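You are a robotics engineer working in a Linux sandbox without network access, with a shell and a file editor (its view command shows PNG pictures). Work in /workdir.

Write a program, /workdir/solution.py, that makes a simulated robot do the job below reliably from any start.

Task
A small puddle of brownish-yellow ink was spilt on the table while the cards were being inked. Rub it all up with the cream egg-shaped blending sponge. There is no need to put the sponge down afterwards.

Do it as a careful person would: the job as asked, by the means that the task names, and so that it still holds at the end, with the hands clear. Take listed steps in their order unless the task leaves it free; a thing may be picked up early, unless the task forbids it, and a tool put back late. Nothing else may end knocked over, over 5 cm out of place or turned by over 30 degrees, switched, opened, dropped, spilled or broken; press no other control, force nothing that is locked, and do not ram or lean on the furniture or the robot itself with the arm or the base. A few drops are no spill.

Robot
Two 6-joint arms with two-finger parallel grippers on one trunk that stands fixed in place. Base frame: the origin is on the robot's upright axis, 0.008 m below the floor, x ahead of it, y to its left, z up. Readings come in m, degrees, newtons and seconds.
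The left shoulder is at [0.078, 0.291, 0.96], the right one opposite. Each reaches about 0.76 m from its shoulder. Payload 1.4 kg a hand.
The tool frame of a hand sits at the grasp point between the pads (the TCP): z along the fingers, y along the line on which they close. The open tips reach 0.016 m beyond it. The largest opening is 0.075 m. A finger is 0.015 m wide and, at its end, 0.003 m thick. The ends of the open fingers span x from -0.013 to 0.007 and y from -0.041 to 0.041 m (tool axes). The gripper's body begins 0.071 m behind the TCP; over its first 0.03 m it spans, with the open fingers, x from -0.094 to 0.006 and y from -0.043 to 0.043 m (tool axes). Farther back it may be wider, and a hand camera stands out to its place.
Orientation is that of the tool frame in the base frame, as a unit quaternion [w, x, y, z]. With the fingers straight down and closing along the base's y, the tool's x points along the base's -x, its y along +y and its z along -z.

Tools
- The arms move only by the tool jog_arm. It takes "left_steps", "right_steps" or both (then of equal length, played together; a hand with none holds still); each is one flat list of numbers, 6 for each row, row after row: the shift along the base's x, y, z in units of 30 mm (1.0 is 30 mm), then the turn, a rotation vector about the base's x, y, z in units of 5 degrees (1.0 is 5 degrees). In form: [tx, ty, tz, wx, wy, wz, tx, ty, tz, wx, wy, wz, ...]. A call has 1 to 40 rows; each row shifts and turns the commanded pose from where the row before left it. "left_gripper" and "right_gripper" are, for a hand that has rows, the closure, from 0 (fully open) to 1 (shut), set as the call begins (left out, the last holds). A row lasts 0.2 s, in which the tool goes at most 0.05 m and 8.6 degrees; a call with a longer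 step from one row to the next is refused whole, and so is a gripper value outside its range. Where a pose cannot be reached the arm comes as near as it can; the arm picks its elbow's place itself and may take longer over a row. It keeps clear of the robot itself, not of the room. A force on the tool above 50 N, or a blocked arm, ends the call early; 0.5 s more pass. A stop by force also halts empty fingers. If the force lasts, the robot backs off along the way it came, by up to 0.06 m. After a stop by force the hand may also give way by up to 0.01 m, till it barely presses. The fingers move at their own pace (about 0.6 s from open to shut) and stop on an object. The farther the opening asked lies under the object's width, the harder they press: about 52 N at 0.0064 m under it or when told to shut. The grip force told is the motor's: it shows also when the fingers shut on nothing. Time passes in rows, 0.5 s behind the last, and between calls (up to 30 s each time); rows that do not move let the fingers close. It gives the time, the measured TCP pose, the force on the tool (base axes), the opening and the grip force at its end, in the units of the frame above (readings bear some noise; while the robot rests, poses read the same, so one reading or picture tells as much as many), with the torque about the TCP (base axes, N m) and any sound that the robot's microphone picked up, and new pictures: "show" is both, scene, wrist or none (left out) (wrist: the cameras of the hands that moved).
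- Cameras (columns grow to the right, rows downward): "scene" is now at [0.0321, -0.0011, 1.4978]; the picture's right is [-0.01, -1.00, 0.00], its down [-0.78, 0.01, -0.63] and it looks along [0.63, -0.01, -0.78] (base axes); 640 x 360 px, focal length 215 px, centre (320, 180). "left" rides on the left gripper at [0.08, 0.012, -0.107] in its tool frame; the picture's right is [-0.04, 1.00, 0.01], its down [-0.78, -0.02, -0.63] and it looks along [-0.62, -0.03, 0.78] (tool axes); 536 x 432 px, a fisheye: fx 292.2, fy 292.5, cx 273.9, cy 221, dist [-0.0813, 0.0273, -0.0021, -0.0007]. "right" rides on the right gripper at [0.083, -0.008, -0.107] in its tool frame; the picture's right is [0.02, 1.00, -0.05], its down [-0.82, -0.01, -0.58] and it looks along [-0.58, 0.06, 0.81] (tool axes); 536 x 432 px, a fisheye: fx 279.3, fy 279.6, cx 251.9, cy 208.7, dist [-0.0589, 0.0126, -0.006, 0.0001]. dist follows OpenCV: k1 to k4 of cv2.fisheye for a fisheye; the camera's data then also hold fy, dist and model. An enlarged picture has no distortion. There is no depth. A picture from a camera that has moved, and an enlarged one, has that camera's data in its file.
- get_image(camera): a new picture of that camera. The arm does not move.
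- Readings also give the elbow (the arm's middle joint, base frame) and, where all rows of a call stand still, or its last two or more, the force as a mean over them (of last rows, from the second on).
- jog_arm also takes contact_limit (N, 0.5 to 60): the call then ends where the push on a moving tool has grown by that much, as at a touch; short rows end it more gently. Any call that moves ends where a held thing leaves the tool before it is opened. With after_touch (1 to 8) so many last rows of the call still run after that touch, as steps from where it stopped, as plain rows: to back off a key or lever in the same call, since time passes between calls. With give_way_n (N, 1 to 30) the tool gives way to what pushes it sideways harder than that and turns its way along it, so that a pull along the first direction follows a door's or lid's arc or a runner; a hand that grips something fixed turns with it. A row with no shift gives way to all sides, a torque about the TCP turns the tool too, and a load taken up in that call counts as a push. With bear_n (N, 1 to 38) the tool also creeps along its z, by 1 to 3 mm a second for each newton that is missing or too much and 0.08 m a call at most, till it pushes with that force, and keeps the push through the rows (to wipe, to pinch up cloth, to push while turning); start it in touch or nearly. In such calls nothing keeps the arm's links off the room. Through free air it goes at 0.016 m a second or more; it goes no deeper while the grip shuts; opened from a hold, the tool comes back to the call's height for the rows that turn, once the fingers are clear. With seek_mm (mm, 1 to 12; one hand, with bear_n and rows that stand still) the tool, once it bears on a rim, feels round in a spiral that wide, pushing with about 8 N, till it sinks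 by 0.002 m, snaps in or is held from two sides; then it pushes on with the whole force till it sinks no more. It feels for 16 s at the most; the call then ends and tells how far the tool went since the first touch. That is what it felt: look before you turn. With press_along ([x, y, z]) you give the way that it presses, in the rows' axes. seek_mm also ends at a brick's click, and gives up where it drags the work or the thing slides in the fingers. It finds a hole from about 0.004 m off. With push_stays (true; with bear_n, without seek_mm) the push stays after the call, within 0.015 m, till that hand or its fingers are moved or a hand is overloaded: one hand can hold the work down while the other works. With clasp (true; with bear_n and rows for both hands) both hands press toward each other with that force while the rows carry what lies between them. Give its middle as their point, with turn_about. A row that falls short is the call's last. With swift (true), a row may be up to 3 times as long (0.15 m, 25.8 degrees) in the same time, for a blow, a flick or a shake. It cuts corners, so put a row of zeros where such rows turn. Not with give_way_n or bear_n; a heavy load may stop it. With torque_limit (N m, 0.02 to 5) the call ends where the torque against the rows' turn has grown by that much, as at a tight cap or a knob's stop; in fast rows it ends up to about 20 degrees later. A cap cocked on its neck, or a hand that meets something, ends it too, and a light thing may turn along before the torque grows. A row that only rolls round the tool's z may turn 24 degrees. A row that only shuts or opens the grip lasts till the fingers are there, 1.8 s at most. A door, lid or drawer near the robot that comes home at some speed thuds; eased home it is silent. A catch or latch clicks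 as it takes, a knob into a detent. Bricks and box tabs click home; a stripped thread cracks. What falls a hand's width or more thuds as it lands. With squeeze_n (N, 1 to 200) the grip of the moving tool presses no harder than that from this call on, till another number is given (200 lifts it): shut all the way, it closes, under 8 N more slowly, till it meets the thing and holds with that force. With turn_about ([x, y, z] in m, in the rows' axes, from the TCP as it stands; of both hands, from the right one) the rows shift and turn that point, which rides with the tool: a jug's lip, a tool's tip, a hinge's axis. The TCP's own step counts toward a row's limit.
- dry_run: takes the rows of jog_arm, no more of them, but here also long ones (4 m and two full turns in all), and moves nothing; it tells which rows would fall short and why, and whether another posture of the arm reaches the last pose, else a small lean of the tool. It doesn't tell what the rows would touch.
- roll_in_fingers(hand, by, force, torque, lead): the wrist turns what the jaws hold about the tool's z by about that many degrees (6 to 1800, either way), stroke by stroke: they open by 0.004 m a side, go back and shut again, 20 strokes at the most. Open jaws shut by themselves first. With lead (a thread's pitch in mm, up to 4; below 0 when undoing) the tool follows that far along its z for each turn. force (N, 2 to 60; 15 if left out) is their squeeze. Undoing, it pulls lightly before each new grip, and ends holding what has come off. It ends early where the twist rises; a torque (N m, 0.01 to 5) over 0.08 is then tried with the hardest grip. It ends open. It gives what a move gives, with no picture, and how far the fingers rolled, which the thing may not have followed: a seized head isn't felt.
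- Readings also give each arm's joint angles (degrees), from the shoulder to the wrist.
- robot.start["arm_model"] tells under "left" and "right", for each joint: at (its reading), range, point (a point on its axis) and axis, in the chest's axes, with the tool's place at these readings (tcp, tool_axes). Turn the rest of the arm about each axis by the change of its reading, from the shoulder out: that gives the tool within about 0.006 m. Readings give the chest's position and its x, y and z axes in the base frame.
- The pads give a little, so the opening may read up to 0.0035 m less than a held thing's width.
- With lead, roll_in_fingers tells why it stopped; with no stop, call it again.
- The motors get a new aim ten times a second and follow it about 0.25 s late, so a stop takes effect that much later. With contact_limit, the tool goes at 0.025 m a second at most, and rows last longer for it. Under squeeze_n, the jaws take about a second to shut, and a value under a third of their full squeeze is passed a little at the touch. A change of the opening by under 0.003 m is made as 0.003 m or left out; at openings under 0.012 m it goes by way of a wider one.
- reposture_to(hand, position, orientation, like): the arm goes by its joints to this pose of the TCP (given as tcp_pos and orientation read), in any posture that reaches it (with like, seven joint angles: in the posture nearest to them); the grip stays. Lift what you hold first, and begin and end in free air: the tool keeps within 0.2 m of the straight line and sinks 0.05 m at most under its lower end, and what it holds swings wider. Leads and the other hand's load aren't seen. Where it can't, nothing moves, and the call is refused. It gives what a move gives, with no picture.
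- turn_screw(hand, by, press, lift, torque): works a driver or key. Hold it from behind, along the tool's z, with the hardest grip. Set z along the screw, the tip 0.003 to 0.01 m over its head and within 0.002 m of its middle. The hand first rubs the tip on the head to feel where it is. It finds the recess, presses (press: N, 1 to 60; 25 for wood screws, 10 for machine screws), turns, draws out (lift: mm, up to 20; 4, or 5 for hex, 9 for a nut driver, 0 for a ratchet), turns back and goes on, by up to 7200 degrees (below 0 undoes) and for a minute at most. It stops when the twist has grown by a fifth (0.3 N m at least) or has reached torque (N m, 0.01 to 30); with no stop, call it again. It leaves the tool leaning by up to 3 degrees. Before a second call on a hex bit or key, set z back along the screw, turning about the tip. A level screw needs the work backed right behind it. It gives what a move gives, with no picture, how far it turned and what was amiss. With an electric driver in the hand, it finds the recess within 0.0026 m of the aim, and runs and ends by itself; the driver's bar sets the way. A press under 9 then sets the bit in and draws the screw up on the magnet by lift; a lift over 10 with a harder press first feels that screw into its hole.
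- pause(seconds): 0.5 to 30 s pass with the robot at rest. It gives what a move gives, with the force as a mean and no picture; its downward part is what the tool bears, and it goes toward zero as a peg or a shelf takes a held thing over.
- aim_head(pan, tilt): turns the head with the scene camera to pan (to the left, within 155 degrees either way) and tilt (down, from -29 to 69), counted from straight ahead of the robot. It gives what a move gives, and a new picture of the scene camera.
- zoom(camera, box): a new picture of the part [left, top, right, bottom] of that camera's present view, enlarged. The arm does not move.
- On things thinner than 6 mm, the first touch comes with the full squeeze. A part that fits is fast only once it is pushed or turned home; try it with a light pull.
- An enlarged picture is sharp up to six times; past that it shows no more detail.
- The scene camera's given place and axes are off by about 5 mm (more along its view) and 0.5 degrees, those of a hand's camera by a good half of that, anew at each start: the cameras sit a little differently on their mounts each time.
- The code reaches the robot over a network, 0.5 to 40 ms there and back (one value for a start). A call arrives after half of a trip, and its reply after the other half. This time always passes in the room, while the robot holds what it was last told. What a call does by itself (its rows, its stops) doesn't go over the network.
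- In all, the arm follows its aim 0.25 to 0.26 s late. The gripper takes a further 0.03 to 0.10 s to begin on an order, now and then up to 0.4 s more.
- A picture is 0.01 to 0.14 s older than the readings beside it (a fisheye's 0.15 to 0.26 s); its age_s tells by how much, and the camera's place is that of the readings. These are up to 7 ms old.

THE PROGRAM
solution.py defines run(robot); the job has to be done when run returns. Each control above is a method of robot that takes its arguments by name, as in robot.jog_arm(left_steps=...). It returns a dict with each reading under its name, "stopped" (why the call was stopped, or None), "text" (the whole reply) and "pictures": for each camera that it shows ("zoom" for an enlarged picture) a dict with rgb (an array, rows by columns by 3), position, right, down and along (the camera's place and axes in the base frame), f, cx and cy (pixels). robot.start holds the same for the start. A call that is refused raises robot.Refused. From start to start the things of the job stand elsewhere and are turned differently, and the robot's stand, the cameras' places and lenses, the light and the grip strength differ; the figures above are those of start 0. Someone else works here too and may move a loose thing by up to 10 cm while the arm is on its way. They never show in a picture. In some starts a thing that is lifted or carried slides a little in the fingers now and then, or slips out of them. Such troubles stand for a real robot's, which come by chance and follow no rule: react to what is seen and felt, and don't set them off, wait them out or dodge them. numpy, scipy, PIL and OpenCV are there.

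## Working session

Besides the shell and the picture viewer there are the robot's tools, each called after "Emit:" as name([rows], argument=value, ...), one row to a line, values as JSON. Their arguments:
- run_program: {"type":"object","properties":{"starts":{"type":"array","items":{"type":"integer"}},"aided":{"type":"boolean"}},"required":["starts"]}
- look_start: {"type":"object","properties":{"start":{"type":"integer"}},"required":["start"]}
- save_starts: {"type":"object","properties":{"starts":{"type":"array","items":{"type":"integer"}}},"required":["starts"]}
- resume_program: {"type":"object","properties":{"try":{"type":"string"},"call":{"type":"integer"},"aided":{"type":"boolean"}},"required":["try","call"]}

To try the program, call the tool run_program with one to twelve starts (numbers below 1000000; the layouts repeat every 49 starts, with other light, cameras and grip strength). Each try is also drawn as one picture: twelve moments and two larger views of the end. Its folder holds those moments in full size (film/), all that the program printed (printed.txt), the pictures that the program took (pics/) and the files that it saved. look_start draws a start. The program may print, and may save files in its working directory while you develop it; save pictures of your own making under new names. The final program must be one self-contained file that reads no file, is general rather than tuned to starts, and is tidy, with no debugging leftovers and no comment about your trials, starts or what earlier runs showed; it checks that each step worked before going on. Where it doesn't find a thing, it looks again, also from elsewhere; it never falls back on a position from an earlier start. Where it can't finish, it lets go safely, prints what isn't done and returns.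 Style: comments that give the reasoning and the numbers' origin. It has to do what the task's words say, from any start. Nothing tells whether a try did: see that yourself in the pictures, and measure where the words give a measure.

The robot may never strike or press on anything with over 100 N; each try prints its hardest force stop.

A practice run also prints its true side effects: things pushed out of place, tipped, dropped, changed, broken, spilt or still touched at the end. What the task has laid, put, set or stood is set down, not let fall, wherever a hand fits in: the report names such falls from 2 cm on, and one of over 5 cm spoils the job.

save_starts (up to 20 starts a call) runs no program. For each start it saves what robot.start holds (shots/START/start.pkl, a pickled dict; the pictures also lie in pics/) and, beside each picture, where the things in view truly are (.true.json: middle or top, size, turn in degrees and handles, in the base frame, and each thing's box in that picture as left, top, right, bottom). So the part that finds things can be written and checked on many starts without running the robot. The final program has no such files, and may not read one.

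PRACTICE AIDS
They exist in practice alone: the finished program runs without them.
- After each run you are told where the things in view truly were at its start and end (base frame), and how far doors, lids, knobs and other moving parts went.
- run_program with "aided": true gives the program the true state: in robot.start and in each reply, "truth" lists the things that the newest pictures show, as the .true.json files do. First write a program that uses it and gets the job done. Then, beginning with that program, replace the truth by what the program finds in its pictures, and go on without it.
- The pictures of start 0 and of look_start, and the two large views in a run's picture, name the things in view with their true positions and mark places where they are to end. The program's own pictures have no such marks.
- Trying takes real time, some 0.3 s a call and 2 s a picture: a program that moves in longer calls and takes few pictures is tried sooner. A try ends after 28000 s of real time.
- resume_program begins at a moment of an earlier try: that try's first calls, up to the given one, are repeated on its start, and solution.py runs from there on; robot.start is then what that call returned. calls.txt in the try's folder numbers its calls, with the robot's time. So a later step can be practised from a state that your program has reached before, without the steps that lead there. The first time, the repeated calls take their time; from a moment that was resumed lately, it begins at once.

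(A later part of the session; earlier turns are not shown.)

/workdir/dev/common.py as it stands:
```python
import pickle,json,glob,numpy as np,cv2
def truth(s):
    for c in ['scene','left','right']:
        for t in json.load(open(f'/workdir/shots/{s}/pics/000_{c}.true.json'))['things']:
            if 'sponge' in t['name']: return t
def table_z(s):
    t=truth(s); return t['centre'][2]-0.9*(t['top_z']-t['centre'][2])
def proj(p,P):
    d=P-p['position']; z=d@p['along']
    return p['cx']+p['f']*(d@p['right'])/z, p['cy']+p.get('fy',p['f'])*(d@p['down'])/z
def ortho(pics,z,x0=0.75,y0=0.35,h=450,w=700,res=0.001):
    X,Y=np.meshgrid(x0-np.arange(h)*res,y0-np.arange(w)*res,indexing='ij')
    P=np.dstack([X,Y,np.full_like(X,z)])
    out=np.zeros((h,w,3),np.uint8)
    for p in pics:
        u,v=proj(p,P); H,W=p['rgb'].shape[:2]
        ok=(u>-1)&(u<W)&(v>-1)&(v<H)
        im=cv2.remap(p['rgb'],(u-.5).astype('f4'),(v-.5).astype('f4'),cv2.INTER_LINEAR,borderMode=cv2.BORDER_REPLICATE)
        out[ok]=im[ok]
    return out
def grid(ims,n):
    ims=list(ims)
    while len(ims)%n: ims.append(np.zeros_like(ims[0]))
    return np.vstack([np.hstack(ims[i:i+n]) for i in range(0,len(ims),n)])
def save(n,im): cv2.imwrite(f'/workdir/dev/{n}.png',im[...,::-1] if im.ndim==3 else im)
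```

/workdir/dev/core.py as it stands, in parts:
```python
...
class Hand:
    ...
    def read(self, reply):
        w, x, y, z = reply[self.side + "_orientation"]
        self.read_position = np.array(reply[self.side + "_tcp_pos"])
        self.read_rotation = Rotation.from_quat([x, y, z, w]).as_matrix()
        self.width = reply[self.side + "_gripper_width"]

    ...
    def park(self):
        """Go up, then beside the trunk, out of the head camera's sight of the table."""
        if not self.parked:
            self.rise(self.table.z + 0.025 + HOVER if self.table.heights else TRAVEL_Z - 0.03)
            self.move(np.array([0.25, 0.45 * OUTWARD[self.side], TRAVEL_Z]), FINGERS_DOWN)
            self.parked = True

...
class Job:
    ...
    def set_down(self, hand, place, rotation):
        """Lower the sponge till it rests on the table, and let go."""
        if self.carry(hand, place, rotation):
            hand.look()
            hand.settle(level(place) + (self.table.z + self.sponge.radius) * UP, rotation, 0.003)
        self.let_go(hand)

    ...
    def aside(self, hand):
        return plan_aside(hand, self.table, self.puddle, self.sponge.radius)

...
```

```bash
cd /workdir && sed -n 760,1100p dev/core.py; cat dev/mk.sh; cat dev/debug.py
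```

```text
# --------------------------------------------------------------------------------- a hand

class Hand:
    """One arm. Its `place` is the true place of the point at which it holds the sponge."""

    def __init__(self, robot, side, table):
        self.robot, self.side, self.table = robot, side, table
        self.shift, self.turn = np.zeros(3), np.eye(3)      # from the readings to the truth
        self.parked = False
        self.closure = 0.0
        self.grip_rotation = FINGERS_DOWN
        self.held_up = 0.0      # how far the joints' friction holds the hand above its command
        self.read(robot.start)

    def read(self, reply):
        w, x, y, z = reply[self.side + "_orientation"]
        self.read_position = np.array(reply[self.side + "_tcp_pos"])
        self.read_rotation = Rotation.from_quat([x, y, z, w]).as_matrix()
        self.width = reply[self.side + "_gripper_width"]

    @property
    def rotation(self):
        return self.turn @ self.read_rotation

    @property
    def place(self):
        return self.read_position + self.shift + self.rotation @ HOLD_IN_TOOL

    @property
    def holding(self):
        return self.closure == 1 and self.width > EMPTY_WIDTH

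    def as_read(self, place, rotation):
        """What the motors would read with the hand truly in this pose."""
        return place - rotation @ HOLD_IN_TOOL - self.shift, self.turn.T @ rotation

    def slack(self, place, rotation):
        return slack(self.side, *self.as_read(place, rotation))

    def within_reach(self, place, rotation, wanted=0.8):
        return self.turn @ within_reach(self.side, *self.as_read(place, rotation), wanted)

    def jog(self, shifts, turns=None, **options):
        """Play rows of shifts (m) and turns (degrees); False if the robot ended them early."""
        turns = np.zeros_like(shifts) if turns is None else turns
        rows = np.hstack([shifts / 0.03, turns / 5])
        for first in range(0, len(rows), 40):
            reply = self.robot.jog_arm(**options, **{
                self.side + "_steps": rows[first:first + 40].ravel().tolist(),
                self.side + "_gripper": self.closure})
            self.read(reply)
            if reply["stopped"] or "out of reach" in reply["text"]:
                return False
        return True

    def set_fingers(self, closure):
        self.closure = closure
        self.jog(np.zeros((6, 3)), squeeze_n=SQUEEZE_N)

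    def move(self, place, rotation, step=0.02, straight=False):
        """Go to a pose, by at most `step` and 5 degrees a row.

        The joints turn evenly, which keeps all the way within their ranges; the height changes
        evenly too. With `straight`, the place keeps to a straight line.
        """
        position, rotation = self.as_read(place, self.within_reach(place, rotation, 0.5))
        first = joints_for(self.side, self.read_position, self.read_rotation)[0]
        last = joints_for(self.side, position, rotation)[0]
        count = 1 + int(max(np.linalg.norm(position - self.read_position) / step,
                            np.linalg.norm(last - first) / 5))
        positions, rotations = pose_for(self.side, np.linspace(first, last, count + 1))
        line = np.linspace(positions[0], positions[-1], count + 1)
        wanted = line if straight else level(positions) + line * UP
        for share in (1.0, 0.75, 0.5, 0.25, 0.0):
            way = positions + share * (wanted - positions)
            if np.all(slack(self.side, way, rotations)[1:-1] > 0.3):
                break
        turns = Rotation.from_matrix(rotations[1:] @ rotations[:-1].transpose(0, 2, 1))
        rest = np.zeros((1, 3))     # lets the arm come to rest before it is read
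        expected_z = self.read_position[2] + way[-1, 2] - way[0, 2]
        arrived = self.jog(np.vstack([np.diff(way, axis=0), rest]),
                           np.vstack([turns.as_rotvec(degrees=True), rest]))
        # Some 4 N of friction against 0.45 N a millimetre hold it up to 9 mm off.
        held_up = np.clip(self.held_up + self.read_position[2] - expected_z, -0.009, 0.009)
        self.held_up = held_up if arrived else 0.0
        return arrived

    def settle(self, place, rotation, tolerance, step=0.008):
        """Go straight to a pose, and correct the command till the hand will stay there.

        Over half of what friction holds comes loose when the fingers move, so that is allowed for.
        """
        for count in range(4):
            goal = place + 0.55 * self.held_up * UP
            if count and np.linalg.norm(self.place - goal) < tolerance:
                break
            if not self.move(goal, rotation, step, straight=True):
                return False
        return True

    def rise(self, z, tolerance=0.008):
        """Go straight up to a height, if the hand is lower."""
        if self.place[2] < z - tolerance:
            self.settle(level(self.place) + z * UP, self.rotation, tolerance, step=0.015)

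    def bear(self, shifts, turns=None):
        """Play rows while pressing on the table; False if they failed or the sponge was lost."""
        return self.jog(shifts, turns, bear_n=PRESS_N, press_along=[0, 0, -1]) and self.holding

    def drag(self, goal, rotation, give):
        """Drag the sponge over the table at 30 mm a second, till the readings show it at the goal.

        The soft arm takes up about `give` of the command before the sponge follows. The load
        also bends the wrist flatter, so it is righted by 2 degrees a stroke, which is what the
        next, nearer stroke frees of the arm's reach.
        """
        course = unit(level(goal - self.place))
        bent = Rotation.from_matrix(self.rotation @ rotation.T).as_rotvec(degrees=True) @ course
        turn = -np.clip(bent, -2, 2) * course
        for _ in range(3):
            shift = level(goal - self.place) + give * course
            count = 1 + int(np.linalg.norm(shift) / 0.006)
            if not self.bear(np.tile(shift / count, (count, 1)), np.tile(turn / count, (count, 1))):
                return False
            if (goal - self.place) @ course < 0.005:
                break
            give, turn = 0.003, np.zeros(3)
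        return True

    def park(self):
        """Go up, then beside the trunk, out of the head camera's sight of the table."""
        if not self.parked:
            self.rise(self.table.z + 0.025 + HOVER if self.table.heights else TRAVEL_Z - 0.03)
            self.move(np.array([0.25, 0.45 * OUTWARD[self.side], TRAVEL_Z]), FINGERS_DOWN)
            self.parked = True

    def look(self, learn_height=False):
        """Find the hand's true pose from its camera, and return that camera's view.

        The search starts from the last correction of the readings, then from 4 degrees off it
        each way. If the picture fits the map from none of these, that correction is kept.
        """
        table, axes = self.table, ("right", "down", "along")
        picture = self.robot.get_image(camera=self.side)["pictures"][self.side]
        lever, head = self.read_position - picture["position"], table.chart["position"]
        heights = table.z + np.array([-0.01, 0, 0.01]) if table.heights else TABLE_HEIGHTS
        nudges = Rotation.from_rotvec(4 * np.vstack([0 * UP, np.eye(3), -np.eye(3)]), degrees=True)
        guesses = [moved_camera(picture, self.shift + lever - turn.apply(lever), turn)
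                   for turn in nudges * Rotation.from_matrix(self.turn)]
        for camera, z in (fit for guess in guesses for fit in fits(guess, table.chart, heights)):
            turn = Rotation.align_vectors([camera[a] for a in axes], [picture[a] for a in axes])[0]
            # Pictures fix everything but the scale about the head camera; the readings give that.
            baseline = (camera["position"] - head) / (head[2] - z)
            expected = self.read_position - turn.apply(lever) - head
            drop = expected @ baseline / (baseline @ baseline)
            miss = np.linalg.norm(drop * baseline - expected)
            # The readings are off by millimetres and about 6 degrees; far more is a false fit.
            if miss < 0.04 and np.degrees(turn.magnitude()) < 14:
                if learn_height:
                    table.heights.append(head[2] - drop)
                camera["position"] = head + baseline * (head[2] - table.z)
                self.turn = turn.as_matrix()
                self.shift = camera["position"] + turn.apply(lever) - self.read_position
                return camera
        return guesses[0]

    def spot_sponge(self, near, radius):
        """The sponge as this hand's camera sees it within 8 cm of a place, or None.

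        In the hand's shade it may be darker than the wood, so its known size counts instead.
        """
        view = view_towards(softened(self.look(learn_height=True)), near, 240)
        tone = tones(view["rgb"])
        contrast = tone - np.median(tone[warm(view["rgb"])], axis=0)
        seeds = pixel_grid(7, 7).reshape(-1, 2) * 24 + 48
        return find_sponge(view, tone, contrast, seeds, self.table,
                           radii=(0.86 * radius, 1.14 * radius), least_pale=-0.7)


# -------------------------------------------------------------------------------- the job

class Job:
    def __init__(self, robot):
        self.table = Table(robot)
        self.hands = [Hand(robot, side, self.table) for side in OUTWARD]
        self.sponge = self.puddle = None

    def look_around(self):
        """Find the sponge, and at first the puddle, from up to four aims of the head."""
        for hand in self.hands:
            hand.park()
        for pan, tilt in ((0, 52), (-14, 46), (14, 46), (0, 60)):
            self.table.survey(pan, tilt)
            self.sponge = self.sponge or self.table.sponge()
            self.puddle = self.puddle or self.table.puddle()
            if self.sponge and self.puddle:
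                return
        raise Unfinished("the puddle was not found" if self.sponge else "the sponge was not found")

    def measure_table(self):
        """Let each hand look inward along the table from a safe height."""
        for ahead in (0.46, 0.52, 0.40):
            for hand in self.hands:
                outward = OUTWARD[hand.side]
                hand.parked = False
                hand.move(np.array([ahead, 0.2 * outward, TRAVEL_Z]), tool_axes("z", -80 * outward))
                hand.look(learn_height=True)
            if self.table.heights:
                return
        raise Unfinished("the table's height could not be measured")

    def choose_hands(self):
        """The hand that picks the sponge up and the one that rubs; one for both if it can."""
        sponge = self.sponge
        grip = {h: plan_grip(h, sponge.middle, sponge.heading, sponge.radius)[0] for h in self.hands}
        rub = {h: plan_rub(h, strokes_over(h, self.puddle.rim, MARGIN))[0] for h in self.hands}
        costs = {(a, b): grip[a] + rub[b] + 2.0 * (a is not b)
                 for a, b in itertools.product(self.hands, repeat=2)}
        best = min(costs, key=costs.get)
        if not np.isfinite(costs[best]):
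            raise Unfinished("the sponge or the ink lies out of reach")
        return best

    def pick_up(self, hand, go_on_unseen):
        """Try once to take the sponge. `self.sponge` is left as last seen, None if it is lost."""
        for other in self.hands:
            if other is not hand:
                other.park()
        hand.parked = False
        planned = self.sponge
        rotation = plan_grip(hand, planned.middle, planned.heading, planned.radius)[1]
        hand.rise(planned.middle[2] + HOVER)
        hand.move(planned.middle + HOVER * UP, rotation)
        # The sponge may be moved at any time, so it is looked for again before each step.
        for height, tolerance in ((0.014, 0.005), (0.002, 0.003)):
            seen = hand.spot_sponge(self.sponge.middle, planned.radius)
            if seen or not go_on_unseen:
                self.sponge = seen
                if not (seen and seen.lies_like(planned)):
                    return False
            go_on_unseen = True     # from close by, the hand's own shade may hide it
            over = level(self.sponge.middle) + hand.place * UP
            if np.linalg.norm(over - hand.place) > 0.006:
                hand.settle(over, rotation, 0.008)
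            if not hand.settle(self.sponge.middle + height * UP, rotation, tolerance):
                return False
        hand.set_fingers(1.0)
        hand.grip_rotation = hand.rotation
        if hand.holding:
            hand.rise(self.sponge.middle[2] + CARRY, tolerance=0.004)
        if not hand.holding:
            self.let_go(hand)
        return hand.holding

    def let_go(self, hand):
        """Open the fingers, lift them clear and see where the sponge lies."""
        near = level(hand.place) + self.sponge.middle * UP
        if hand.holding:
            hand.set_fingers(0.0)
        hand.rise(near[2] + HOVER)
        if hand.closure:        # empty fingers open up here, where they cannot push it away
            hand.set_fingers(0.0)
        self.sponge = hand.spot_sponge(near, self.sponge.radius)

    def carry(self, hand, place, rotation):
        """Take the sponge to just over a place; False if it slipped out on the way."""
        over = level(place) + (self.table.z + self.sponge.radius + CARRY) * UP
        hand.rise(over[2], tolerance=0.005)
        if hand.holding:
            hand.move(over, rotation, step=0.012)
        return hand.holding

    def set_down(self, hand, place, rotation):
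        """Lower the sponge till it rests on the table, and let go."""
        if self.carry(hand, place, rotation):
            hand.look()
            hand.settle(level(place) + (self.table.z + self.sponge.radius) * UP, rotation, 0.003)
        self.let_go(hand)

    def fetch_sponge(self):
        """Get the sponge into the hand that is to rub, and return that hand."""
        times_lost = 0
        for _ in range(12):
            lost = self.sponge is None
            if lost:
                times_lost += 1
                self.look_around()
            picker, rubber = self.choose_hands()
            # If the hand's camera keeps missing what the head has just seen, the head guides it.
            if self.pick_up(picker, go_on_unseen=lost and times_lost > 1):
                if picker is rubber:
                    return rubber
                self.set_down(picker, *plan_handover(picker, rubber, self.table, self.puddle,
                                                     self.sponge.radius))
        raise Unfinished("the sponge could not be picked up")

    def rub(self, hand, margin):
        """One round of strokes over the whole puddle; False if it was cut short."""
        corners = strokes_over(hand, self.puddle.rim, margin)
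        middle = self.puddle.rim.mean(axis=0)
        if not self.carry(hand, middle, plan_rub(hand, corners)[1]):
            return False
        hand.look()
        rotation = plan_rub(hand, corners)[1]
        # The sponge trails the command by about 20 mm, so turning back takes up twice that.
        return (hand.settle(middle + (self.sponge.radius + 0.004) * UP, rotation, 0.005)
                and hand.holding and hand.bear(np.zeros((8, 3)))
                and hand.drag(corners[0], rotation, 0.0)
                and all(hand.drag(corner, rotation, 0.04) for corner in corners[1:]))

    def aside(self, hand):
        return plan_aside(hand, self.table, self.puddle, self.sponge.radius)

    def clean(self):
        """Rub till no ink stands and a whole round has found nothing more to take up."""
        self.look_around()
        self.measure_table()
        hand, margin = self.fetch_sponge(), MARGIN
        for _ in range(12):
            if not hand.holding:
                hand = self.fetch_sponge()
            whole_round = self.rub(hand, margin)
            if not self.carry(hand, *self.aside(hand)):
                self.let_go(hand)
                continue
            standing, lessened = self.puddle.inspect()
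            if whole_round and not standing and not lessened:
                return
            if standing and not lessened:       # the sponge misses it: grip anew and rub wider
                margin = 2 * MARGIN
                self.set_down(hand, *self.aside(hand))
        raise Unfinished("some ink may be left on the table")

    def clear_hands(self):
        """Lay the sponge down if it is held, and take both hands away from the table."""
        for hand in self.hands:
            if hand.holding:
                self.set_down(hand, *self.aside(hand))
            hand.park()

cd /workdir; cat dev/core.py dev/debug.py > solution.py; echo "_V=${1:-0}" >> solution.py; python -m pyflakes dev/core.py 2>/dev/null


import pickle as _pk, time as _tm
_LOG=[]
np.set_printoptions(precision=3,suppress=True,linewidth=200)
_out=[]
def _say(*a): _out.append(' '.join(str(x) for x in a))
class _Spy:
    def __init__(s,r): s._r=r;s.start=r.start;s.Refused=r.Refused;s.truth=None;s.t=0;s.n=0
    def __getattr__(s,n):
        f=getattr(s._r,n)
        def g(**k):
            r=f(**k);s.n+=1;_LOG.append((n,k,r));s.t=r.get('clock',s.t)
            if r.get('pictures'):
                for t in r.get('truth',[]):
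                    if 'sponge' in t['name']: s.truth=t['centre']
            odd=[l for l in r['text'].split('\n') if not l.startswith(('left_','right_','chest','head','clock')) and 'joints allow' not in l and 'times; it' not in l and l.strip()!='taken' and l.strip()]
            if r['stopped'] or odd: _say('  !!',s.n,s.t,n,r['stopped'],odd)
            if 0:
                side='left' if 'left_steps' in k else 'right'
                _say('     bear',s.n,r[side+'_tcp_pos'],r[side+'_wrist_force'],r[side+'_gripper_width'])
            return r
        return g
_V=0
def _sp(s): return None if s is None else '%s h%.0f r%.4f sl%.2f rg%.3f'%(s.middle,s.heading,s.radius,s.slimness,s.raggedness)
def _wrap(c,n,fmt):
    f=getattr(c,n)
    def g(s,*a,**k):
        r=f(s,*a,**k);_say('#%d'%_S.n,_S.t,n,fmt(s,r,*a));return r
    setattr(c,n,g)
def _pose(h):
    q,sp=joints_for(h.side,h.read_position,h.read_rotation)
    return '%s place %s h %.1f tip %.1f lean %.0f roll %.0f span %.3f w %.4f'%(h.side,h.place,(h.place[2]-h.table.z)*1000,(h.place[2]-h.table.z-depth(h.rotation,fingertips(h.width)))*1000,np.degrees(np.arccos(-h.rotation[2,2])),q[5],sp,h.width)
_rc=refine_camera;_Q=[0]
def refine_camera(*a):
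    r=_rc(*a);_Q[0]=r[1];return r
_wrap(Hand,'look',lambda s,r,*a:'%s q%.2f z %.4f shift %s turn %s | %s'%('ok' if _Q[0]>.43 else 'FAIL',_Q[0],s.table.z,(s.shift*1000).round(),Rotation.from_matrix(s.turn).as_rotvec(degrees=True).round(1),_pose(s)))
_wrap(Hand,'spot_sponge',lambda s,r,*a:'%s truth %s'%(_sp(r),_S.truth))
_wrap(Hand,'set_fingers',lambda s,r,*a:_pose(s))
_wrap(Table,'sponge',lambda s,r,*a:'%s truth %s'%(_sp(r),_S.truth))
_wrap(Table,'puddle',lambda s,r,*a:r and r.spot)
_wrap(Job,'choose_hands',lambda s,r,*a:[h.side for h in r]+[round(float(plan_grip(h,s.sponge.middle,s.sponge.heading,s.sponge.radius)[0]),1) for h in s.hands]+[round(float(plan_rub(h,strokes_over(h,s.puddle.rim,0.008))[0]),1) for h in s.hands])
_wrap(Job,'pick_up',lambda s,r,h,*a:'%s %s'%(r,_pose(h)))
(_wrap if 0 else lambda *a:0)(Hand,'drag',lambda s,r,g,*a:'%s miss %s %s F %s'%(r,((s.place-g)*1000).round()[:2],_pose(s),_LOG[-1][2][s.side+'_wrist_force']))
def _rubbed(s,r,h,*a):
    if _V:
        k=(h.shift,h.turn);h.look();h.shift,h.turn=k
    return '%s %s truth %s'%(r,_pose(h),_S.truth)
_wrap(Job,'rub',_rubbed)
_VIEWS=[]
def _insp(s,r,*a):
    if not _VIEWS:_VIEWS.append(dict(s.first,outline=s.close_outline,slope=s.table.slope))
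    _VIEWS.append(s.last);return [bool(x) for x in r]
_wrap(Puddle,'inspect',_insp)
_run=run
def run(robot):
    global _S
    _S=_Spy(robot)
    try:_run(_S)
    finally:
        _pk.dump(_LOG,open('log.pkl','wb'));_pk.dump(_VIEWS,open('views.pkl','wb'));open('dbg.txt','w').write('\n'.join(_out)+'\n')
```

```bash
cd /workdir && sed -n 1096,1110p dev/core.py; cat dev/sm.py; cat dev/views.py; cat dev/faults.py; ls runs | tail -30
```

```text
        for hand in self.hands:
            if hand.holding:
                self.set_down(hand, *self.aside(hand))
            hand.park()


def run(robot):
    job = Job(robot)
    for step in (job.clean, job.clear_hands):
        try:
            step()
        except (Unfinished, robot.Refused) as reason:
            print("Not done:", reason)
import sys,glob,re
for d in sorted(glob.glob(f'../runs/{sys.argv[1]}'),key=lambda d:int(d.split('start')[1])):
    o=[]
    for l in open(d+'/dbg.txt'):
        w=l.split()
        if not w: continue
        g=lambda k:w[w.index(k)+1]
        if w[0]=='!!': o.append('\n   '+l.strip()[:170]+'\n')
        elif w[2]=='look' and w[3]=='FAIL': o.append(w[0]+'LOOKFAIL')
        elif w[2]=='spot_sponge' and w[3]=='None': o.append(w[0]+'UNSEEN')
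        elif w[2] in('sponge','puddle'): o.append(w[2][0].upper()+('-NONE' if w[3]=='None' else ''))
        elif w[2]=='set_fingers': o.append('%s%s(h%s,l%s,w%.0f)'%('open' if float(g('w'))>.07 else 'shut',w[3][0].upper(),g('h'),g('lean'),float(g('w'))*1000))
        elif w[2]=='pick_up' and w[3]!='True': o.append(w[0]+'PICKFAIL')
        elif w[2]=='rub': o.append('rub%s(tip%s,l%s,r%s,w%.0f)'%('' if w[3]=='True' else 'FAIL'+w[0],g('tip'),g('lean'),g('roll'),float(g('w'))*1000))
        elif w[2]=='inspect': o.append('I'+w[3][1]+w[4][0])
    print(d.split('start')[1]+':',*o)
from common import *
import sys,re
rows=[]
for pat in sys.argv[1:]:
  for d in sorted(glob.glob(f'../runs/{pat}'),key=lambda d:int(d.split('start')[1])):
    V=pickle.load(open(d+'/views.pkl','rb'))
    if not V: continue
    if len(V)>4: V=V[:3]+V[-1:]
    ims=[]
    for v in V:
        im=v['rgb'][15:-15,55:-55];m=np.median(im,(0,1));ims.append(cv2.resize(np.clip((im/m-1)*330+128,0,255).astype('u1'),None,fx=1.4,fy=1.4))
    while len(ims)<4: ims.append(0*ims[0])
    r=np.hstack(ims);cv2.putText(r,d.split('start')[1],(3,18),0,.6,(255,255,255),2);rows.append(r)
save('a',grid(rows,2))

_F=dict(drag=0,carry=0)
_mt=Job.measure_table
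def _m(s):
    _mt(s);global _rng;_rng=np.random.default_rng(int(s.table.z*1e6))
    sp=s.sponge;a=_rng.uniform(0,6.28);d=_rng.choice([.04,.1,.1])*np.array([np.cos(a),np.sin(a),0]);sp.eye=sp.eye+d;_say('  !! FAULT wrong place by',d)
Job.measure_table=_m
def _lose(h):
    _say('  !! FAULT lose');p,r=h.place,h.rotation
    h.rise(h.table.z+.034,.004);h.set_fingers(0.3);h.rise(h.table.z+.075);h.set_fingers(1.0)
_dr=Hand.drag
def _d(s,*a):
    _F['drag']+=1
    if _F['drag']==_F.setdefault('at',_rng.integers(2,6)): _lose(s);return False
    return _dr(s,*a)
Hand.drag=_d
_ca=Job.carry
def _c(s,h,place,rot):
    _F['carry']+=1
    if _F['carry']==1: _ca(s,h,(place+h.place)/2,h.rotation);_lose(h)
    return _ca(s,h,place,rot)
Job.carry=_c
011_start16
011_start21
011_start25
011_start3
012_start62
012_start63
012_start66
012_start68
012_start69
012_start71
012_start73
012_start75
013_start104
013_start116
013_start121
013_start125
013_start127
013_start128
013_start130
013_start132
013_start133
013_start134
013_start136
013_start137
014_start150
014_start151
014_start154
014_start156
014_start159
014_start168
```

```bash
cd /workdir && ls shots | sort -n | tr '\n' ' '; echo; ls dev; cat dev/common.py | head -40; cat runs/013_start104/printed.txt
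```

```text
0 1 2 3 4 5 6 7 8 9 10 11 12 13 14 15 16 17 18 19 20 21 22 23 24 25 26 27 28 29 30 31 32 33 34 35 36 37 38 39 
a.png
b.png
common.py
core.py
core_v1.py
core_v2.py
debug.py
explib.py
faults.py
kin.py
lg.py
m0.png
m1.png
m2.png
maps.pkl
mk.sh
mont.py
p1.py
p2.py
p3.py
pp.py
sm.py
spots.pkl
t10.py
t11.py
t12.py
t13.py
t14.py
t3.py
t4.py
t5.py
t6.py
t7.py
t8.py
t9.py
views.py
import pickle,json,glob,numpy as np,cv2
def truth(s):
    for c in ['scene','left','right']:
        for t in json.load(open(f'/workdir/shots/{s}/pics/000_{c}.true.json'))['things']:
            if 'sponge' in t['name']: return t
def table_z(s):
    t=truth(s); return t['centre'][2]-0.9*(t['top_z']-t['centre'][2])
def proj(p,P):
    d=P-p['position']; z=d@p['along']
    return p['cx']+p['f']*(d@p['right'])/z, p['cy']+p.get('fy',p['f'])*(d@p['down'])/z
def ortho(pics,z,x0=0.75,y0=0.35,h=450,w=700,res=0.001):
    X,Y=np.meshgrid(x0-np.arange(h)*res,y0-np.arange(w)*res,indexing='ij')
    P=np.dstack([X,Y,np.full_like(X,z)])
    out=np.zeros((h,w,3),np.uint8)
    for p in pics:
        u,v=proj(p,P); H,W=p['rgb'].shape[:2]
        ok=(u>-1)&(u<W)&(v>-1)&(v<H)
        im=cv2.remap(p['rgb'],(u-.5).astype('f4'),(v-.5).astype('f4'),cv2.INTER_LINEAR,borderMode=cv2.BORDER_REPLICATE)
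        out[ok]=im[ok]
    return out
def grid(ims,n):
    ims=list(ims)
    while len(ims)%n: ims.append(np.zeros_like(ims[0]))
    return np.vstack([np.hstack(ims[i:i+n]) for i in range(0,len(ims),n)])
def save(n,im): cv2.imwrite(f'/workdir/dev/{n}.png',im[...,::-1] if im.ndim==3 else im)
```

```bash
cd /workdir && python - <<'E'
p='dev/core.py';s=open(p).read()
old='''            if hand.holding:
                self.set_down(hand, *self.aside(hand))
            hand.park()
'''
new='''            if hand.holding:
                self.set_down(hand, hand.place, hand.rotation)
            hand.park()
'''
assert old in s
s=s.replace(old,new).replace('"""Lay the sponge down if it is held, and take both hands away from the table."""','"""Lay a held sponge down where it is, and take both hands away from the table."""')
open(p,'w').write(s)
E
sh dev/mk.sh 0; awk 'length>100{print FILENAME": "FNR": "length}' dev/core.py
```

```text
dev/core.py: 975: 101
```

Emit:
run_program(starts=[199,217,221,212,210,202,225,196,198,207,224,233])

```text
start 199: the program ran to its end; ended at 309 s after 132 calls; force stops 0; side effects: none; picture: runs/015_start199/film.png
truly, at the start (base frame, m): egg-shaped blending sponge middle [0.574, -0.117, 0.932]
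truly, at the end (base frame, m): egg-shaped blending sponge middle [0.645, 0.241, 0.932]

start 217: the program ran to its end; ended at 276 s after 121 calls; force stops 0; side effects: none; picture: runs/015_start217/film.png
truly, at the start (base frame, m): egg-shaped blending sponge middle [0.545, -0.053, 0.934]
truly, at the end (base frame, m): egg-shaped blending sponge middle [0.654, 0.241, 0.934]

start 221: the program ran to its end; ended at 280 s after 120 calls; force stops 0; side effects: none; picture: runs/015_start221/film.png
truly, at the start (base frame, m): egg-shaped blending sponge middle [0.662, -0.163, 0.923]; hello stamp middle [0.621, -0.623, 0.916], turned -65.0 degrees
truly, at the end (base frame, m): egg-shaped blending sponge middle [0.572, 0.234, 0.922]
truly, parts that move: tweezers arm turns from 3 (shut) to 0 (open) degrees: 2.6 at the start, 2.6 to 2.6 on the way, 2.6 at the end

start 212: the program ran to its end; ended at 316 s after 129 calls; force stops 0; side effects: none; picture: runs/015_start212/film.png
truly, at the start (base frame, m): egg-shaped blending sponge middle [0.641, -0.091, 0.835]; hello stamp middle [0.671, -0.492, 0.829], turned -119.0 degrees
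truly, at the end (base frame, m): egg-shaped blending sponge middle [0.534, 0.292, 0.835]
truly, parts that move: tweezers arm turns from 3 (shut) to 0 (open) degrees: 2.6 at the start, 2.6 to 2.6 on the way, 2.6 at the end

start 210: the program ran to its end; ended at 247 s after 97 calls; force stops 0; side effects: none; picture: runs/015_start210/film.png
truly, at the start (base frame, m): egg-shaped blending sponge middle [0.474, -0.113, 0.864]; hello stamp middle [0.541, -0.561, 0.857], turned -53.0 degrees; black fine-liner pen middle [0.697, 0.422, 0.85], turned -96.0 degrees; foam-taped card layer middle [0.7, -0.41, 0.847], turned -99.0 degrees; white twine middle [0.716, -0.277, 0.848]; clear piercing ruler middle [0.7, -0.419, 0.849], turned -170.0 degrees; thanks stamp middle [0.611, -0.567, 0.857], turned -98.0 degrees; fine-liner cap middle [0.75, 0.416, 0.851], turned -96.0 degrees; oblong card blank middle [0.733, 0.505, 0.846], turned -86.0 degrees; brown powdered gift tag middle [0.5, -0.686, 0.846], turned -99.0 degrees; blue thread bobbin middle [0.79, -0.23, 0.848], turned -134.0 degrees; oblong card blank middle [0.698, 0.58, 0.846], turned -99.0 degrees; black ink pad lid middle [0.692, -0.595, 0.86], turned -107.0 degrees; black ink pad middle [0.692, -0.595, 0.854], turned -107.0 degrees; pink thread bobbin middle [0.814, -0.238, 0.848], turned -81.0 degrees; tweezers arm middle [0.797, -0.447, 0.852], turned to 2.6 degrees (shut 3.0, open 0.0)
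truly, at the end (base frame, m): egg-shaped blending sponge middle [0.432, -0.169, 0.863]; hello stamp middle [0.541, -0.561, 0.857], turned -53.0 degrees; brown powdered gift tag middle [0.5, -0.686, 0.846], turned -99.0 degrees; thanks stamp middle [0.611, -0.567, 0.857], turned -98.0 degrees
truly, parts that move: tweezers arm turns from 3 (shut) to 0 (open) degrees: 2.6 at the start, 2.6 to 2.6 on the way, 2.6 at the end

start 202: the program ran to its end; ended at 226 s after 98 calls; force stops 0; side effects: none; picture: runs/015_start202/film.png
truly, at the start (base frame, m): egg-shaped blending sponge middle [0.567, -0.107, 0.924]; hello stamp middle [0.581, -0.586, 0.917], turned -114.0 degrees; black fine-liner pen middle [0.669, 0.467, 0.909], turned -39.0 degrees
truly, at the end (base frame, m): egg-shaped blending sponge middle [0.491, 0.206, 0.923]; hello stamp middle [0.581, -0.586, 0.917], turned -114.0 degrees; black fine-liner pen middle [0.669, 0.467, 0.909], turned -39.0 degrees

start 225: the program ran to its end; ended at 271 s after 122 calls; force stops 0; side effects: none; picture: runs/015_start225/film.png
truly, at the start (base frame, m): egg-shaped blending sponge middle [0.58, -0.158, 0.871]; black fine-liner pen middle [0.713, 0.354, 0.858], turned -65.0 degrees; hello stamp middle [0.584, -0.564, 0.865], turned -114.0 degrees; foam-taped card layer middle [0.745, -0.418, 0.854], turned -97.0 degrees; clear piercing ruler middle [0.746, -0.428, 0.856], turned -168.0 degrees; fine-liner cap middle [0.762, 0.376, 0.858], turned -65.0 degrees; oblong card blank middle [0.721, 0.492, 0.853], turned -90.0 degrees; thanks stamp middle [0.653, -0.585, 0.865], turned -104.0 degrees; oblong card blank middle [0.717, 0.579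, 0.853], turned -97.0 degrees; blue thread bobbin middle [0.832, -0.235, 0.855], turned -132.0 degrees
truly, at the end (base frame, m): egg-shaped blending sponge middle [0.486, -0.137, 0.871]; hello stamp middle [0.584, -0.564, 0.865], turned -114.0 degrees

start 196: the program ran to its end; ended at 262 s after 100 calls; force stops 0; side effects: none; picture: runs/015_start196/film.png
truly, at the start (base frame, m): egg-shaped blending sponge middle [0.42, 0.012, 0.849]
truly, at the end (base frame, m): egg-shaped blending sponge middle [0.456, 0.276, 0.849]; hello stamp middle [0.546, -0.461, 0.843], turned -118.0 degrees; brown powdered gift tag middle [0.569, -0.548, 0.831], turned -88.0 degrees; thanks stamp middle [0.613, -0.508, 0.843], turned -26.0 degrees; grey powdered gift tag middle [0.585, -0.632, 0.831], turned -72.0 degrees

start 198: the program ran to its end; ended at 273 s after 114 calls; force stops 0; side effects: none; picture: runs/015_start198/film.png
truly, at the start (base frame, m): egg-shaped blending sponge middle [0.521, -0.183, 0.958]
truly, at the end (base frame, m): egg-shaped blending sponge middle [0.653, -0.169, 0.958]
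truly, parts that move: tweezers arm turns from 3 (shut) to 0 (open) degrees: 2.6 at the start, 2.6 to 2.6 on the way, 2.6 at the end

start 207: the program ran to its end; ended at 269 s after 112 calls; force stops 0; side effects: none; picture: runs/015_start207/film.png
truly, at the start (base frame, m): egg-shaped blending sponge middle [0.525, -0.111, 0.841]
truly, at the end (base frame, m): egg-shaped blending sponge middle [0.449, -0.144, 0.841]; hello stamp middle [0.586, -0.611, 0.835], turned -121.0 degrees

start 224: the program ran to its end; ended at 255 s after 99 calls; force stops 0; side effects: none; picture: runs/015_start224/film.png
truly, at the start (base frame, m): egg-shaped blending sponge middle [0.389, -0.193, 0.96]; hello stamp middle [0.557, -0.672, 0.953], turned -106.0 degrees; black fine-liner pen middle [0.695, 0.479, 0.945], turned -89.0 degrees; brown powdered gift tag middle [0.563, -0.74, 0.94], turned -101.0 degrees
truly, at the end (base frame, m): egg-shaped blending sponge middle [0.525, -0.124, 0.96]; hello stamp middle [0.557, -0.672, 0.953], turned -106.0 degrees

start 233: the program ran to its end; ended at 223 s after 96 calls; force stops 0; side effects: none; picture: runs/015_start233/film.png
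truly, at the start (base frame, m): egg-shaped blending sponge middle [0.544, -0.068, 0.919]; hello stamp middle [0.636, -0.562, 0.912], turned -133.0 degrees; thanks stamp middle [0.705, -0.48, 0.912], turned -91.0 degrees
truly, at the end (base frame, m): egg-shaped blending sponge middle [0.522, 0.281, 0.919]; hello stamp middle [0.636, -0.562, 0.912], turned -133.0 degrees
```

```bash
cd /workdir/dev && python sm.py '015*'; cat ../runs/015*/printed.txt; python views.py '015*'
```

```text
196: S P shutL(h21.3,l0,w7) rub(tip7.1,l9,r-7,w7) IFT rub(tip7.7,l9,r-7,w7) IFT rub(tip7.4,l10,r-7,w7) IFF openL(h19.6,l1,w75)
198: S P shutR(h21.7,l13,w10) rub(tip1.6,l35,r90,w10) IFT rub(tip0.9,l36,r89,w10) IFT rub(tip2.9,l36,r89,w10) IFT rub(tip1.3,l36,r89,w10) IFF openR(h17.9,l42,w74)
199: S P shutR(h19.3,l36,w10) openR(h21.6,l37,w75) shutL(h24.1,l20,w10) rub(tip-4.2,l45,r-88,w10) IFT rub(tip3.7,l41,r85,w10) IFT rub(tip-1.3,l45,r86,w10) IFF openL(h20.3,l33,w75)
202: S P shutL(h22.2,l46,w8) rub(tip4.1,l27,r-2,w7) IFT rub(tip4.7,l27,r-3,w7) IFT rub(tip5.2,l27,r-3,w7) IFF openL(h19.2,l45,w75)
207: S P shutR(h18.5,l0,w8) rub(tip-0.8,l29,r5,w7) IFT rub(tip0.8,l29,r5,w7) IFT rub(tip-0.7,l29,r4,w7) IFF openR(h20.7,l2,w75)
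210: S P shutR(h23.2,l0,w6) rub(tip2.3,l26,r0,w6) IFT rub(tip2.9,l27,r-0,w6) IFT rub(tip2.2,l26,r-0,w6) IFF openR(h19.3,l1,w75)
212: S P shutR(h22.4,l32,w6) openR(h18.5,l32,w75) shutL(h23.4,l0,w7) rub(tip4.5,l24,r-5,w7) IFT rub(tip4.3,l24,r-4,w7) IFT rub(tip3.7,l24,r-4,w7) IFF openL(h18.0,l3,w75)
217: S P shutL(h21.9,l41,w10) rub(tip0.2,l50,r-91,w10) IFT rub(tip-1.4,l50,r-92,w10) IFT rub(tip-1.1,l50,r-92,w10) IFF openL(h19.3,l42,w75)
221: S P shutR(h19.7,l40,w10) openR(h18.3,l40,w75) shutL(h23.9,l9,w8) rub(tip5.3,l30,r-94,w8) IFT rub(tip5.7,l30,r-94,w8) IFT rub(tip4.6,l30,r-94,w8) IFF openL(h23.2,l18,w75)
224: S P shutR(h23.7,l1,w8) rub(tip4.8,l36,r78,w8) IFT rub(tip3.4,l33,r-94,w6) IFT rub(tip4.2,l37,r78,w6) IFF openR(h16.0,l17,w75)
225: S P shutR(h25.7,l21,w8) rub(tip1.7,l32,r4,w9) IFT rub(tip2.6,l34,r3,w9) IFT rub(tip2.6,l32,r4,w9) IFF openR(h21.9,l22,w75)
233: S P shutL(h22.8,l40,w9) rub(tip3.1,l27,r-8,w9) IFT rub(tip3.5,l30,r-7,w9) IFT rub(tip4.1,l30,r-7,w9) IFF openL(h21.6,l41,w75)
```

View /workdir/dev/a.png

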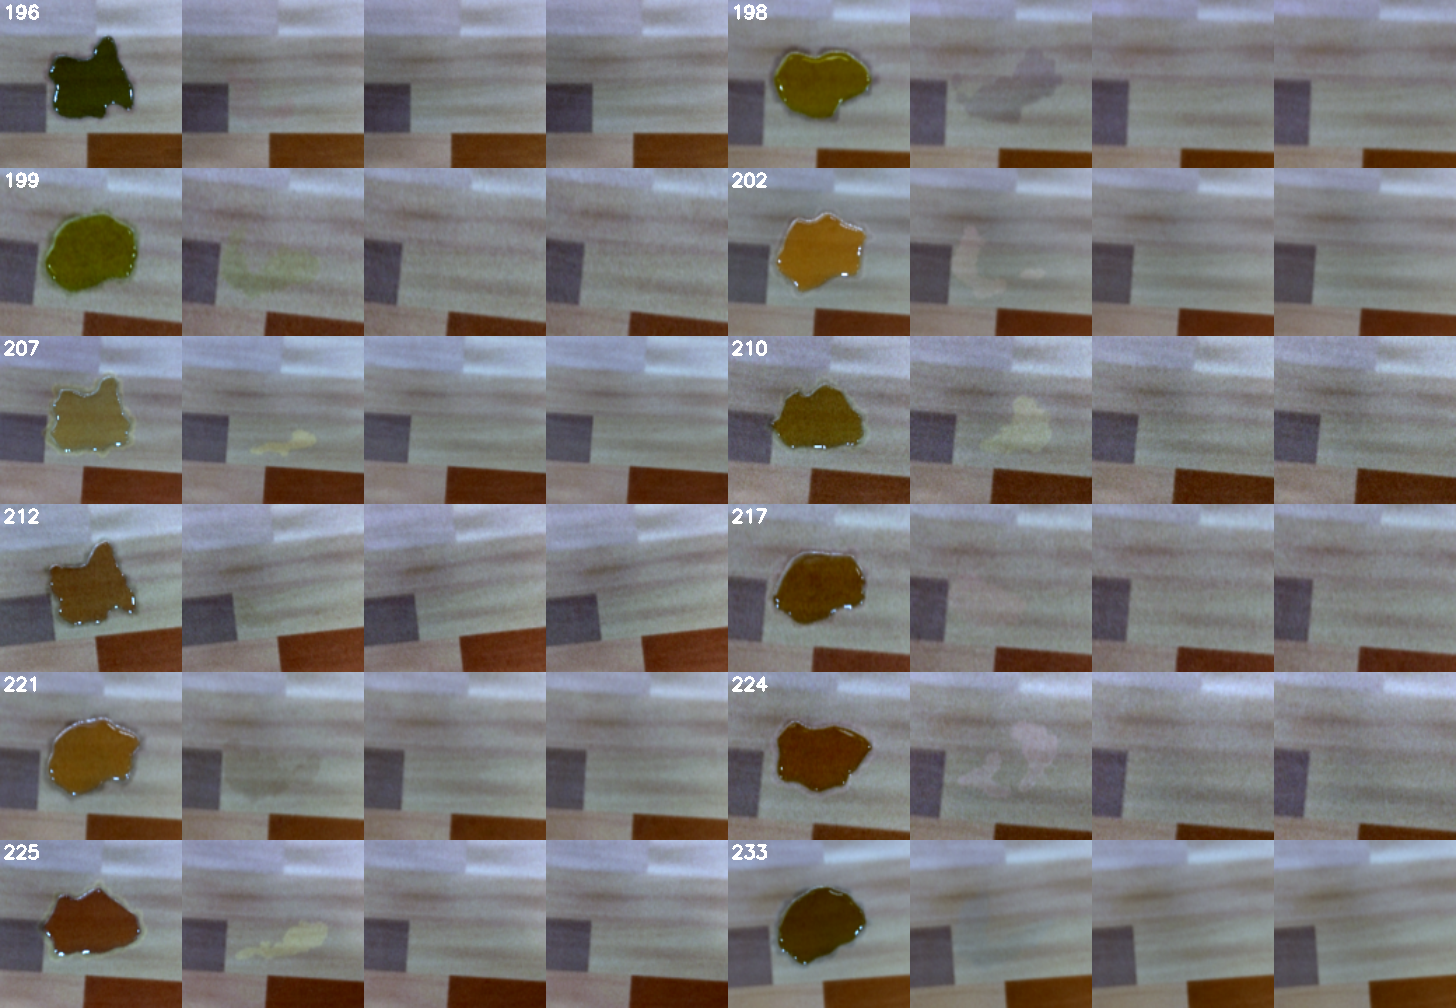

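View /workdir/runs/015_start199/film.png

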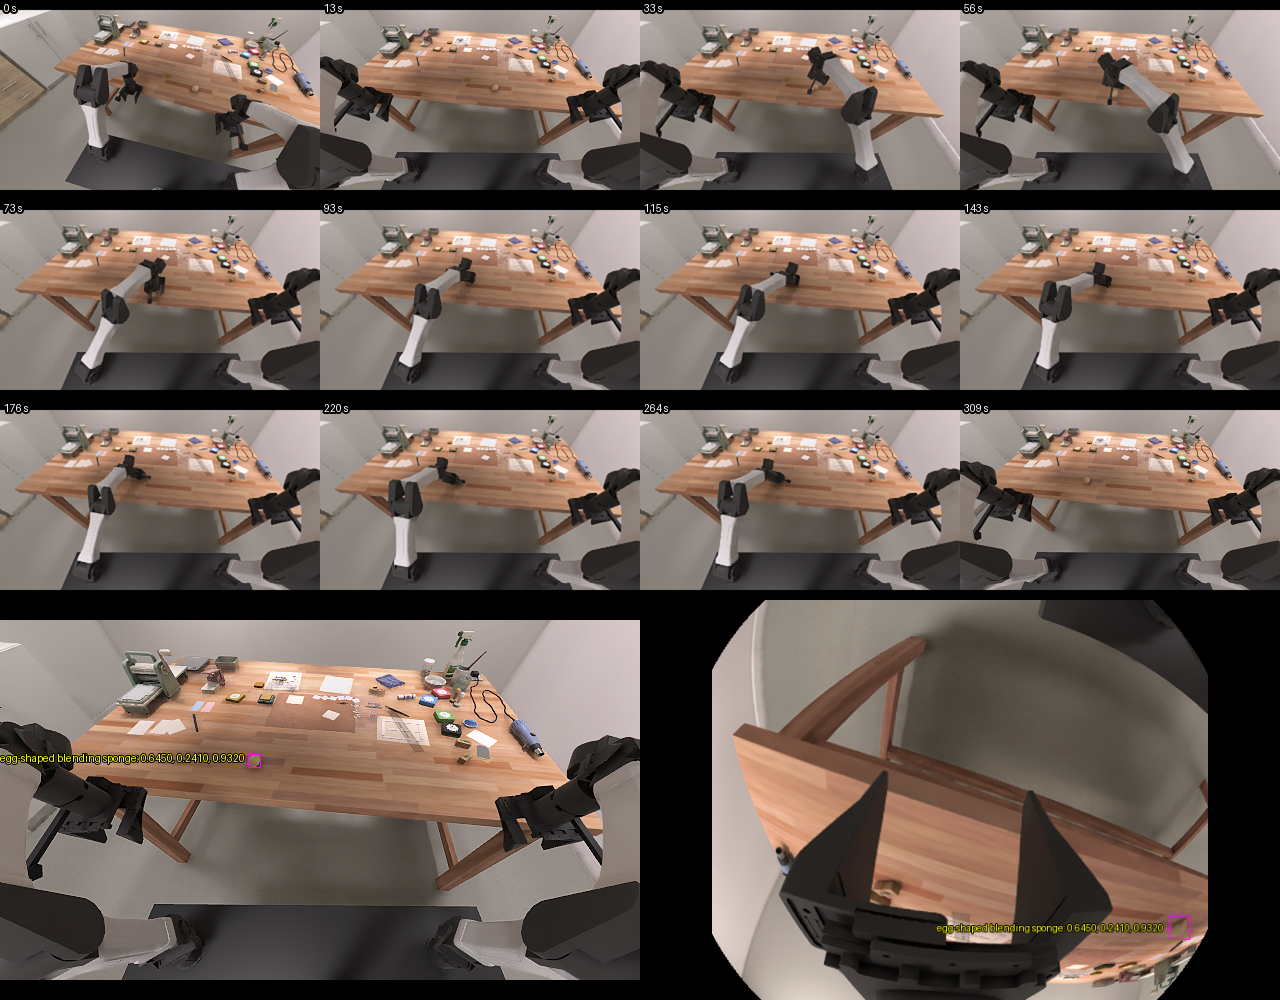

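```bash
cd /workdir && cat runs/015_start199/dbg.txt | cut -c1-220; ls runs/015_start199 runs/015_start199/film runs/015_start199/pics
```

```text
#9 12.8 sponge [ 0.619 -0.118  0.897] h-41 r0.0221 sl1.20 rg0.022 truth None
#10 12.8 puddle [0.735 0.109 0.875]
#12 17.9 look ok q0.73 z 0.9312 shift [ 2. 10. 12.] turn [ 2.6  3.  -1.5] | left place [0.455 0.211 1.073] h 141.6 tip 124.3 lean 14 roll -60 span 0.475 w 0.0750
#14 22.8 look ok q0.80 z 0.9203 shift [ 1. 13.  9.] turn [-0.2 -2.3  2.7] | right place [ 0.457 -0.187  1.074] h 153.3 tip 131.9 lean 21 roll 61 span 0.476 w 0.0750
#14 22.8 choose_hands ['right', 'left', 12.6, 1.8, 5.5, inf]
#17 32.8 look ok q0.76 z 0.9175 shift [-0. 10.  7.] turn [-1.3 -0.5  2.4] | right place [ 0.574 -0.114  1.001] h 83.4 tip 67.2 lean 38 roll -53 span 0.505 w 0.0750
#17 32.8 spot_sponge [ 0.577 -0.106  0.939] h-22 r0.0211 sl1.07 rg0.018 truth None
#20 36.6 look ok q0.63 z 0.9161 shift [ 1. 12.  6.] turn [-1.2 -0.4  2.6] | right place [ 0.579 -0.105  0.958] h 41.7 tip 27.2 lean 37 roll -54 span 0.502 w 0.0750
#20 36.6 spot_sponge [ 0.578 -0.106  0.937] h-27 r0.0211 sl1.03 rg0.010 truth None
#23 43.8 set_fingers right place [ 0.579 -0.105  0.935] h 19.3 tip 7.2 lean 36 roll -54 span 0.495 w 0.0099
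#24 44.9 pick_up True right place [ 0.579 -0.106  0.957] h 40.7 tip 28.6 lean 37 roll -54 span 0.501 w 0.0099
#26 48.7 look ok q0.54 z 0.9161 shift [ 3. 10.  5.] turn [-1.3 -1.1  2.5] | right place [0.523 0.038 0.955] h 38.8 tip 26.4 lean 38 roll -50 span 0.501 w 0.0099
#28 52.2 set_fingers right place [0.52  0.039 0.938] h 21.6 tip 6.6 lean 37 roll -50 span 0.497 w 0.0750
#30 53.9 look ok q0.59 z 0.9161 shift [ 4. 11.  4.] turn [-1.3 -1.3  2.6] | right place [0.519 0.041 0.989] h 73.1 tip 56.1 lean 40 roll -50 span 0.506 w 0.0750
#30 53.9 spot_sponge [0.521 0.038 0.937] h-6 r0.0211 sl1.05 rg0.012 truth None
#30 53.9 choose_hands ['left', 'left', 0.4, 1.5, 5.5, inf]
#34 68.0 look ok q0.67 z 0.9174 shift [ 4. 21. -2.] turn [ 3.6  3.6 -2.1] | left place [0.522 0.046 0.986] h 68.9 tip 56.5 lean 25 roll 26 span 0.503 w 0.0750
#34 68.0 spot_sponge [0.52  0.037 0.939] h154 r0.0212 sl1.10 rg0.026 truth None
#37 71.4 look ok q0.62 z 0.9182 shift [ 2. 21. -2.] turn [ 3.6  3.6 -2.2] | left place [0.518 0.038 0.957] h 38.3 tip 27.4 lean 22 roll 27 span 0.507 w 0.0750
#37 71.4 spot_sponge [0.519 0.038 0.939] h-11 r0.0209 sl1.09 rg0.023 truth None
#40 79.0 set_fingers left place [0.519 0.037 0.942] h 24.1 tip 14.0 lean 20 roll 27 span 0.510 w 0.0097
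#42 80.8 pick_up True left place [0.519 0.036 0.954] h 35.4 tip 25.0 lean 22 roll 27 span 0.507 w 0.0097
#44 85.0 look ok q0.76 z 0.9182 shift [  8.  11. -11.] turn [ 2.6  3.6 -2.3] | left place [0.692 0.09  0.945] h 26.4 tip 15.5 lean 45 roll 92 span 0.479 w 0.0097
#63 143.9 rub True left place [0.665 0.146 0.925] h 6.9 tip -4.2 lean 45 roll -88 span 0.434 w 0.0097 truth None
#69 153.4 inspect [False, True]
#71 158.2 look ok q0.75 z 0.9182 shift [15. 17. -5.] turn [ 3.4  3.3 -1.5] | left place [0.693 0.112 0.948] h 29.5 tip 18.6 lean 44 roll -83 span 0.479 w 0.0097
#91 218.9 rub True left place [0.656 0.151 0.933] h 14.9 tip 3.7 lean 41 roll 85 span 0.444 w 0.0097 truth None
#97 227.7 inspect [False, True]
#99 232.5 look ok q0.75 z 0.9182 shift [  9.  15. -10.] turn [ 2.3  3.6 -1.9] | left place [0.684 0.107 0.941] h 22.3 tip 11.4 lean 41 roll 90 span 0.480 w 0.0095
#119 287.5 rub True left place [0.657 0.149 0.928] h 10.1 tip -1.3 lean 45 roll 86 span 0.435 w 0.0097 truth None
#125 296.5 inspect [False, False]
#127 297.7 look ok q0.59 z 0.9182 shift [ 4. 11. -3.] turn [ 1.7  4.4 -2. ] | left place [0.636 0.252 0.947] h 28.9 tip 17.6 lean 30 roll 1 span 0.497 w 0.0095
#129 301.4 set_fingers left place [0.645 0.255 0.939] h 20.3 tip 8.3 lean 33 roll 0 span 0.488 w 0.0746
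#131 302.9 look ok q0.65 z 0.9190 shift [-0. 12. -4.] turn [ 2.   4.8 -1.9] | left place [0.643 0.258 1.008] h 89.1 tip 77.1 lean 36 roll 0 span 0.508 w 0.0746
#131 302.9 spot_sponge [0.653 0.251 0.941] h-13 r0.0215 sl1.08 rg0.014 truth None
runs/015_start199:
calls.txt
dbg.txt
film
film.png
log.pkl
pics
printed.txt
solution.py
views.pkl

runs/015_start199/film:
00_0s.png
01_13s.png
02_33s.png
03_56s.png
04_73s.png
05_93s.png
06_115s.png
07_143s.png
08_176s.png
09_220s.png
10_264s.png
11_309s.png

runs/015_start199/pics:
000_left.json
000_left.png
000_right.json
000_right.png
000_scene.json
000_scene.png
007_scene.json
007_scene.png
008_zoom.json
008_zoom.png
009_zoom.json
009_zoom.png
010_zoom.json
010_zoom.png
011_zoom.json
011_zoom.png
012_zoom.json
012_zoom.png
015_left.json
015_left.png
017_right.json
017_right.png
022_right.json
022_right.png
025_right.json
025_right.png
033_right.json
033_right.png
038_right.json
038_right.png
045_left.json
045_left.png
048_left.json
048_left.png
058_left.json
058_left.png
091_zoom.json
091_zoom.png
093_left.json
093_left.png
125_zoom.json
125_zoom.png
128_left.json
128_left.png
158_zoom.json
158_zoom.png
160_left.json
160_left.png
164_left.json
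164_left.png
```

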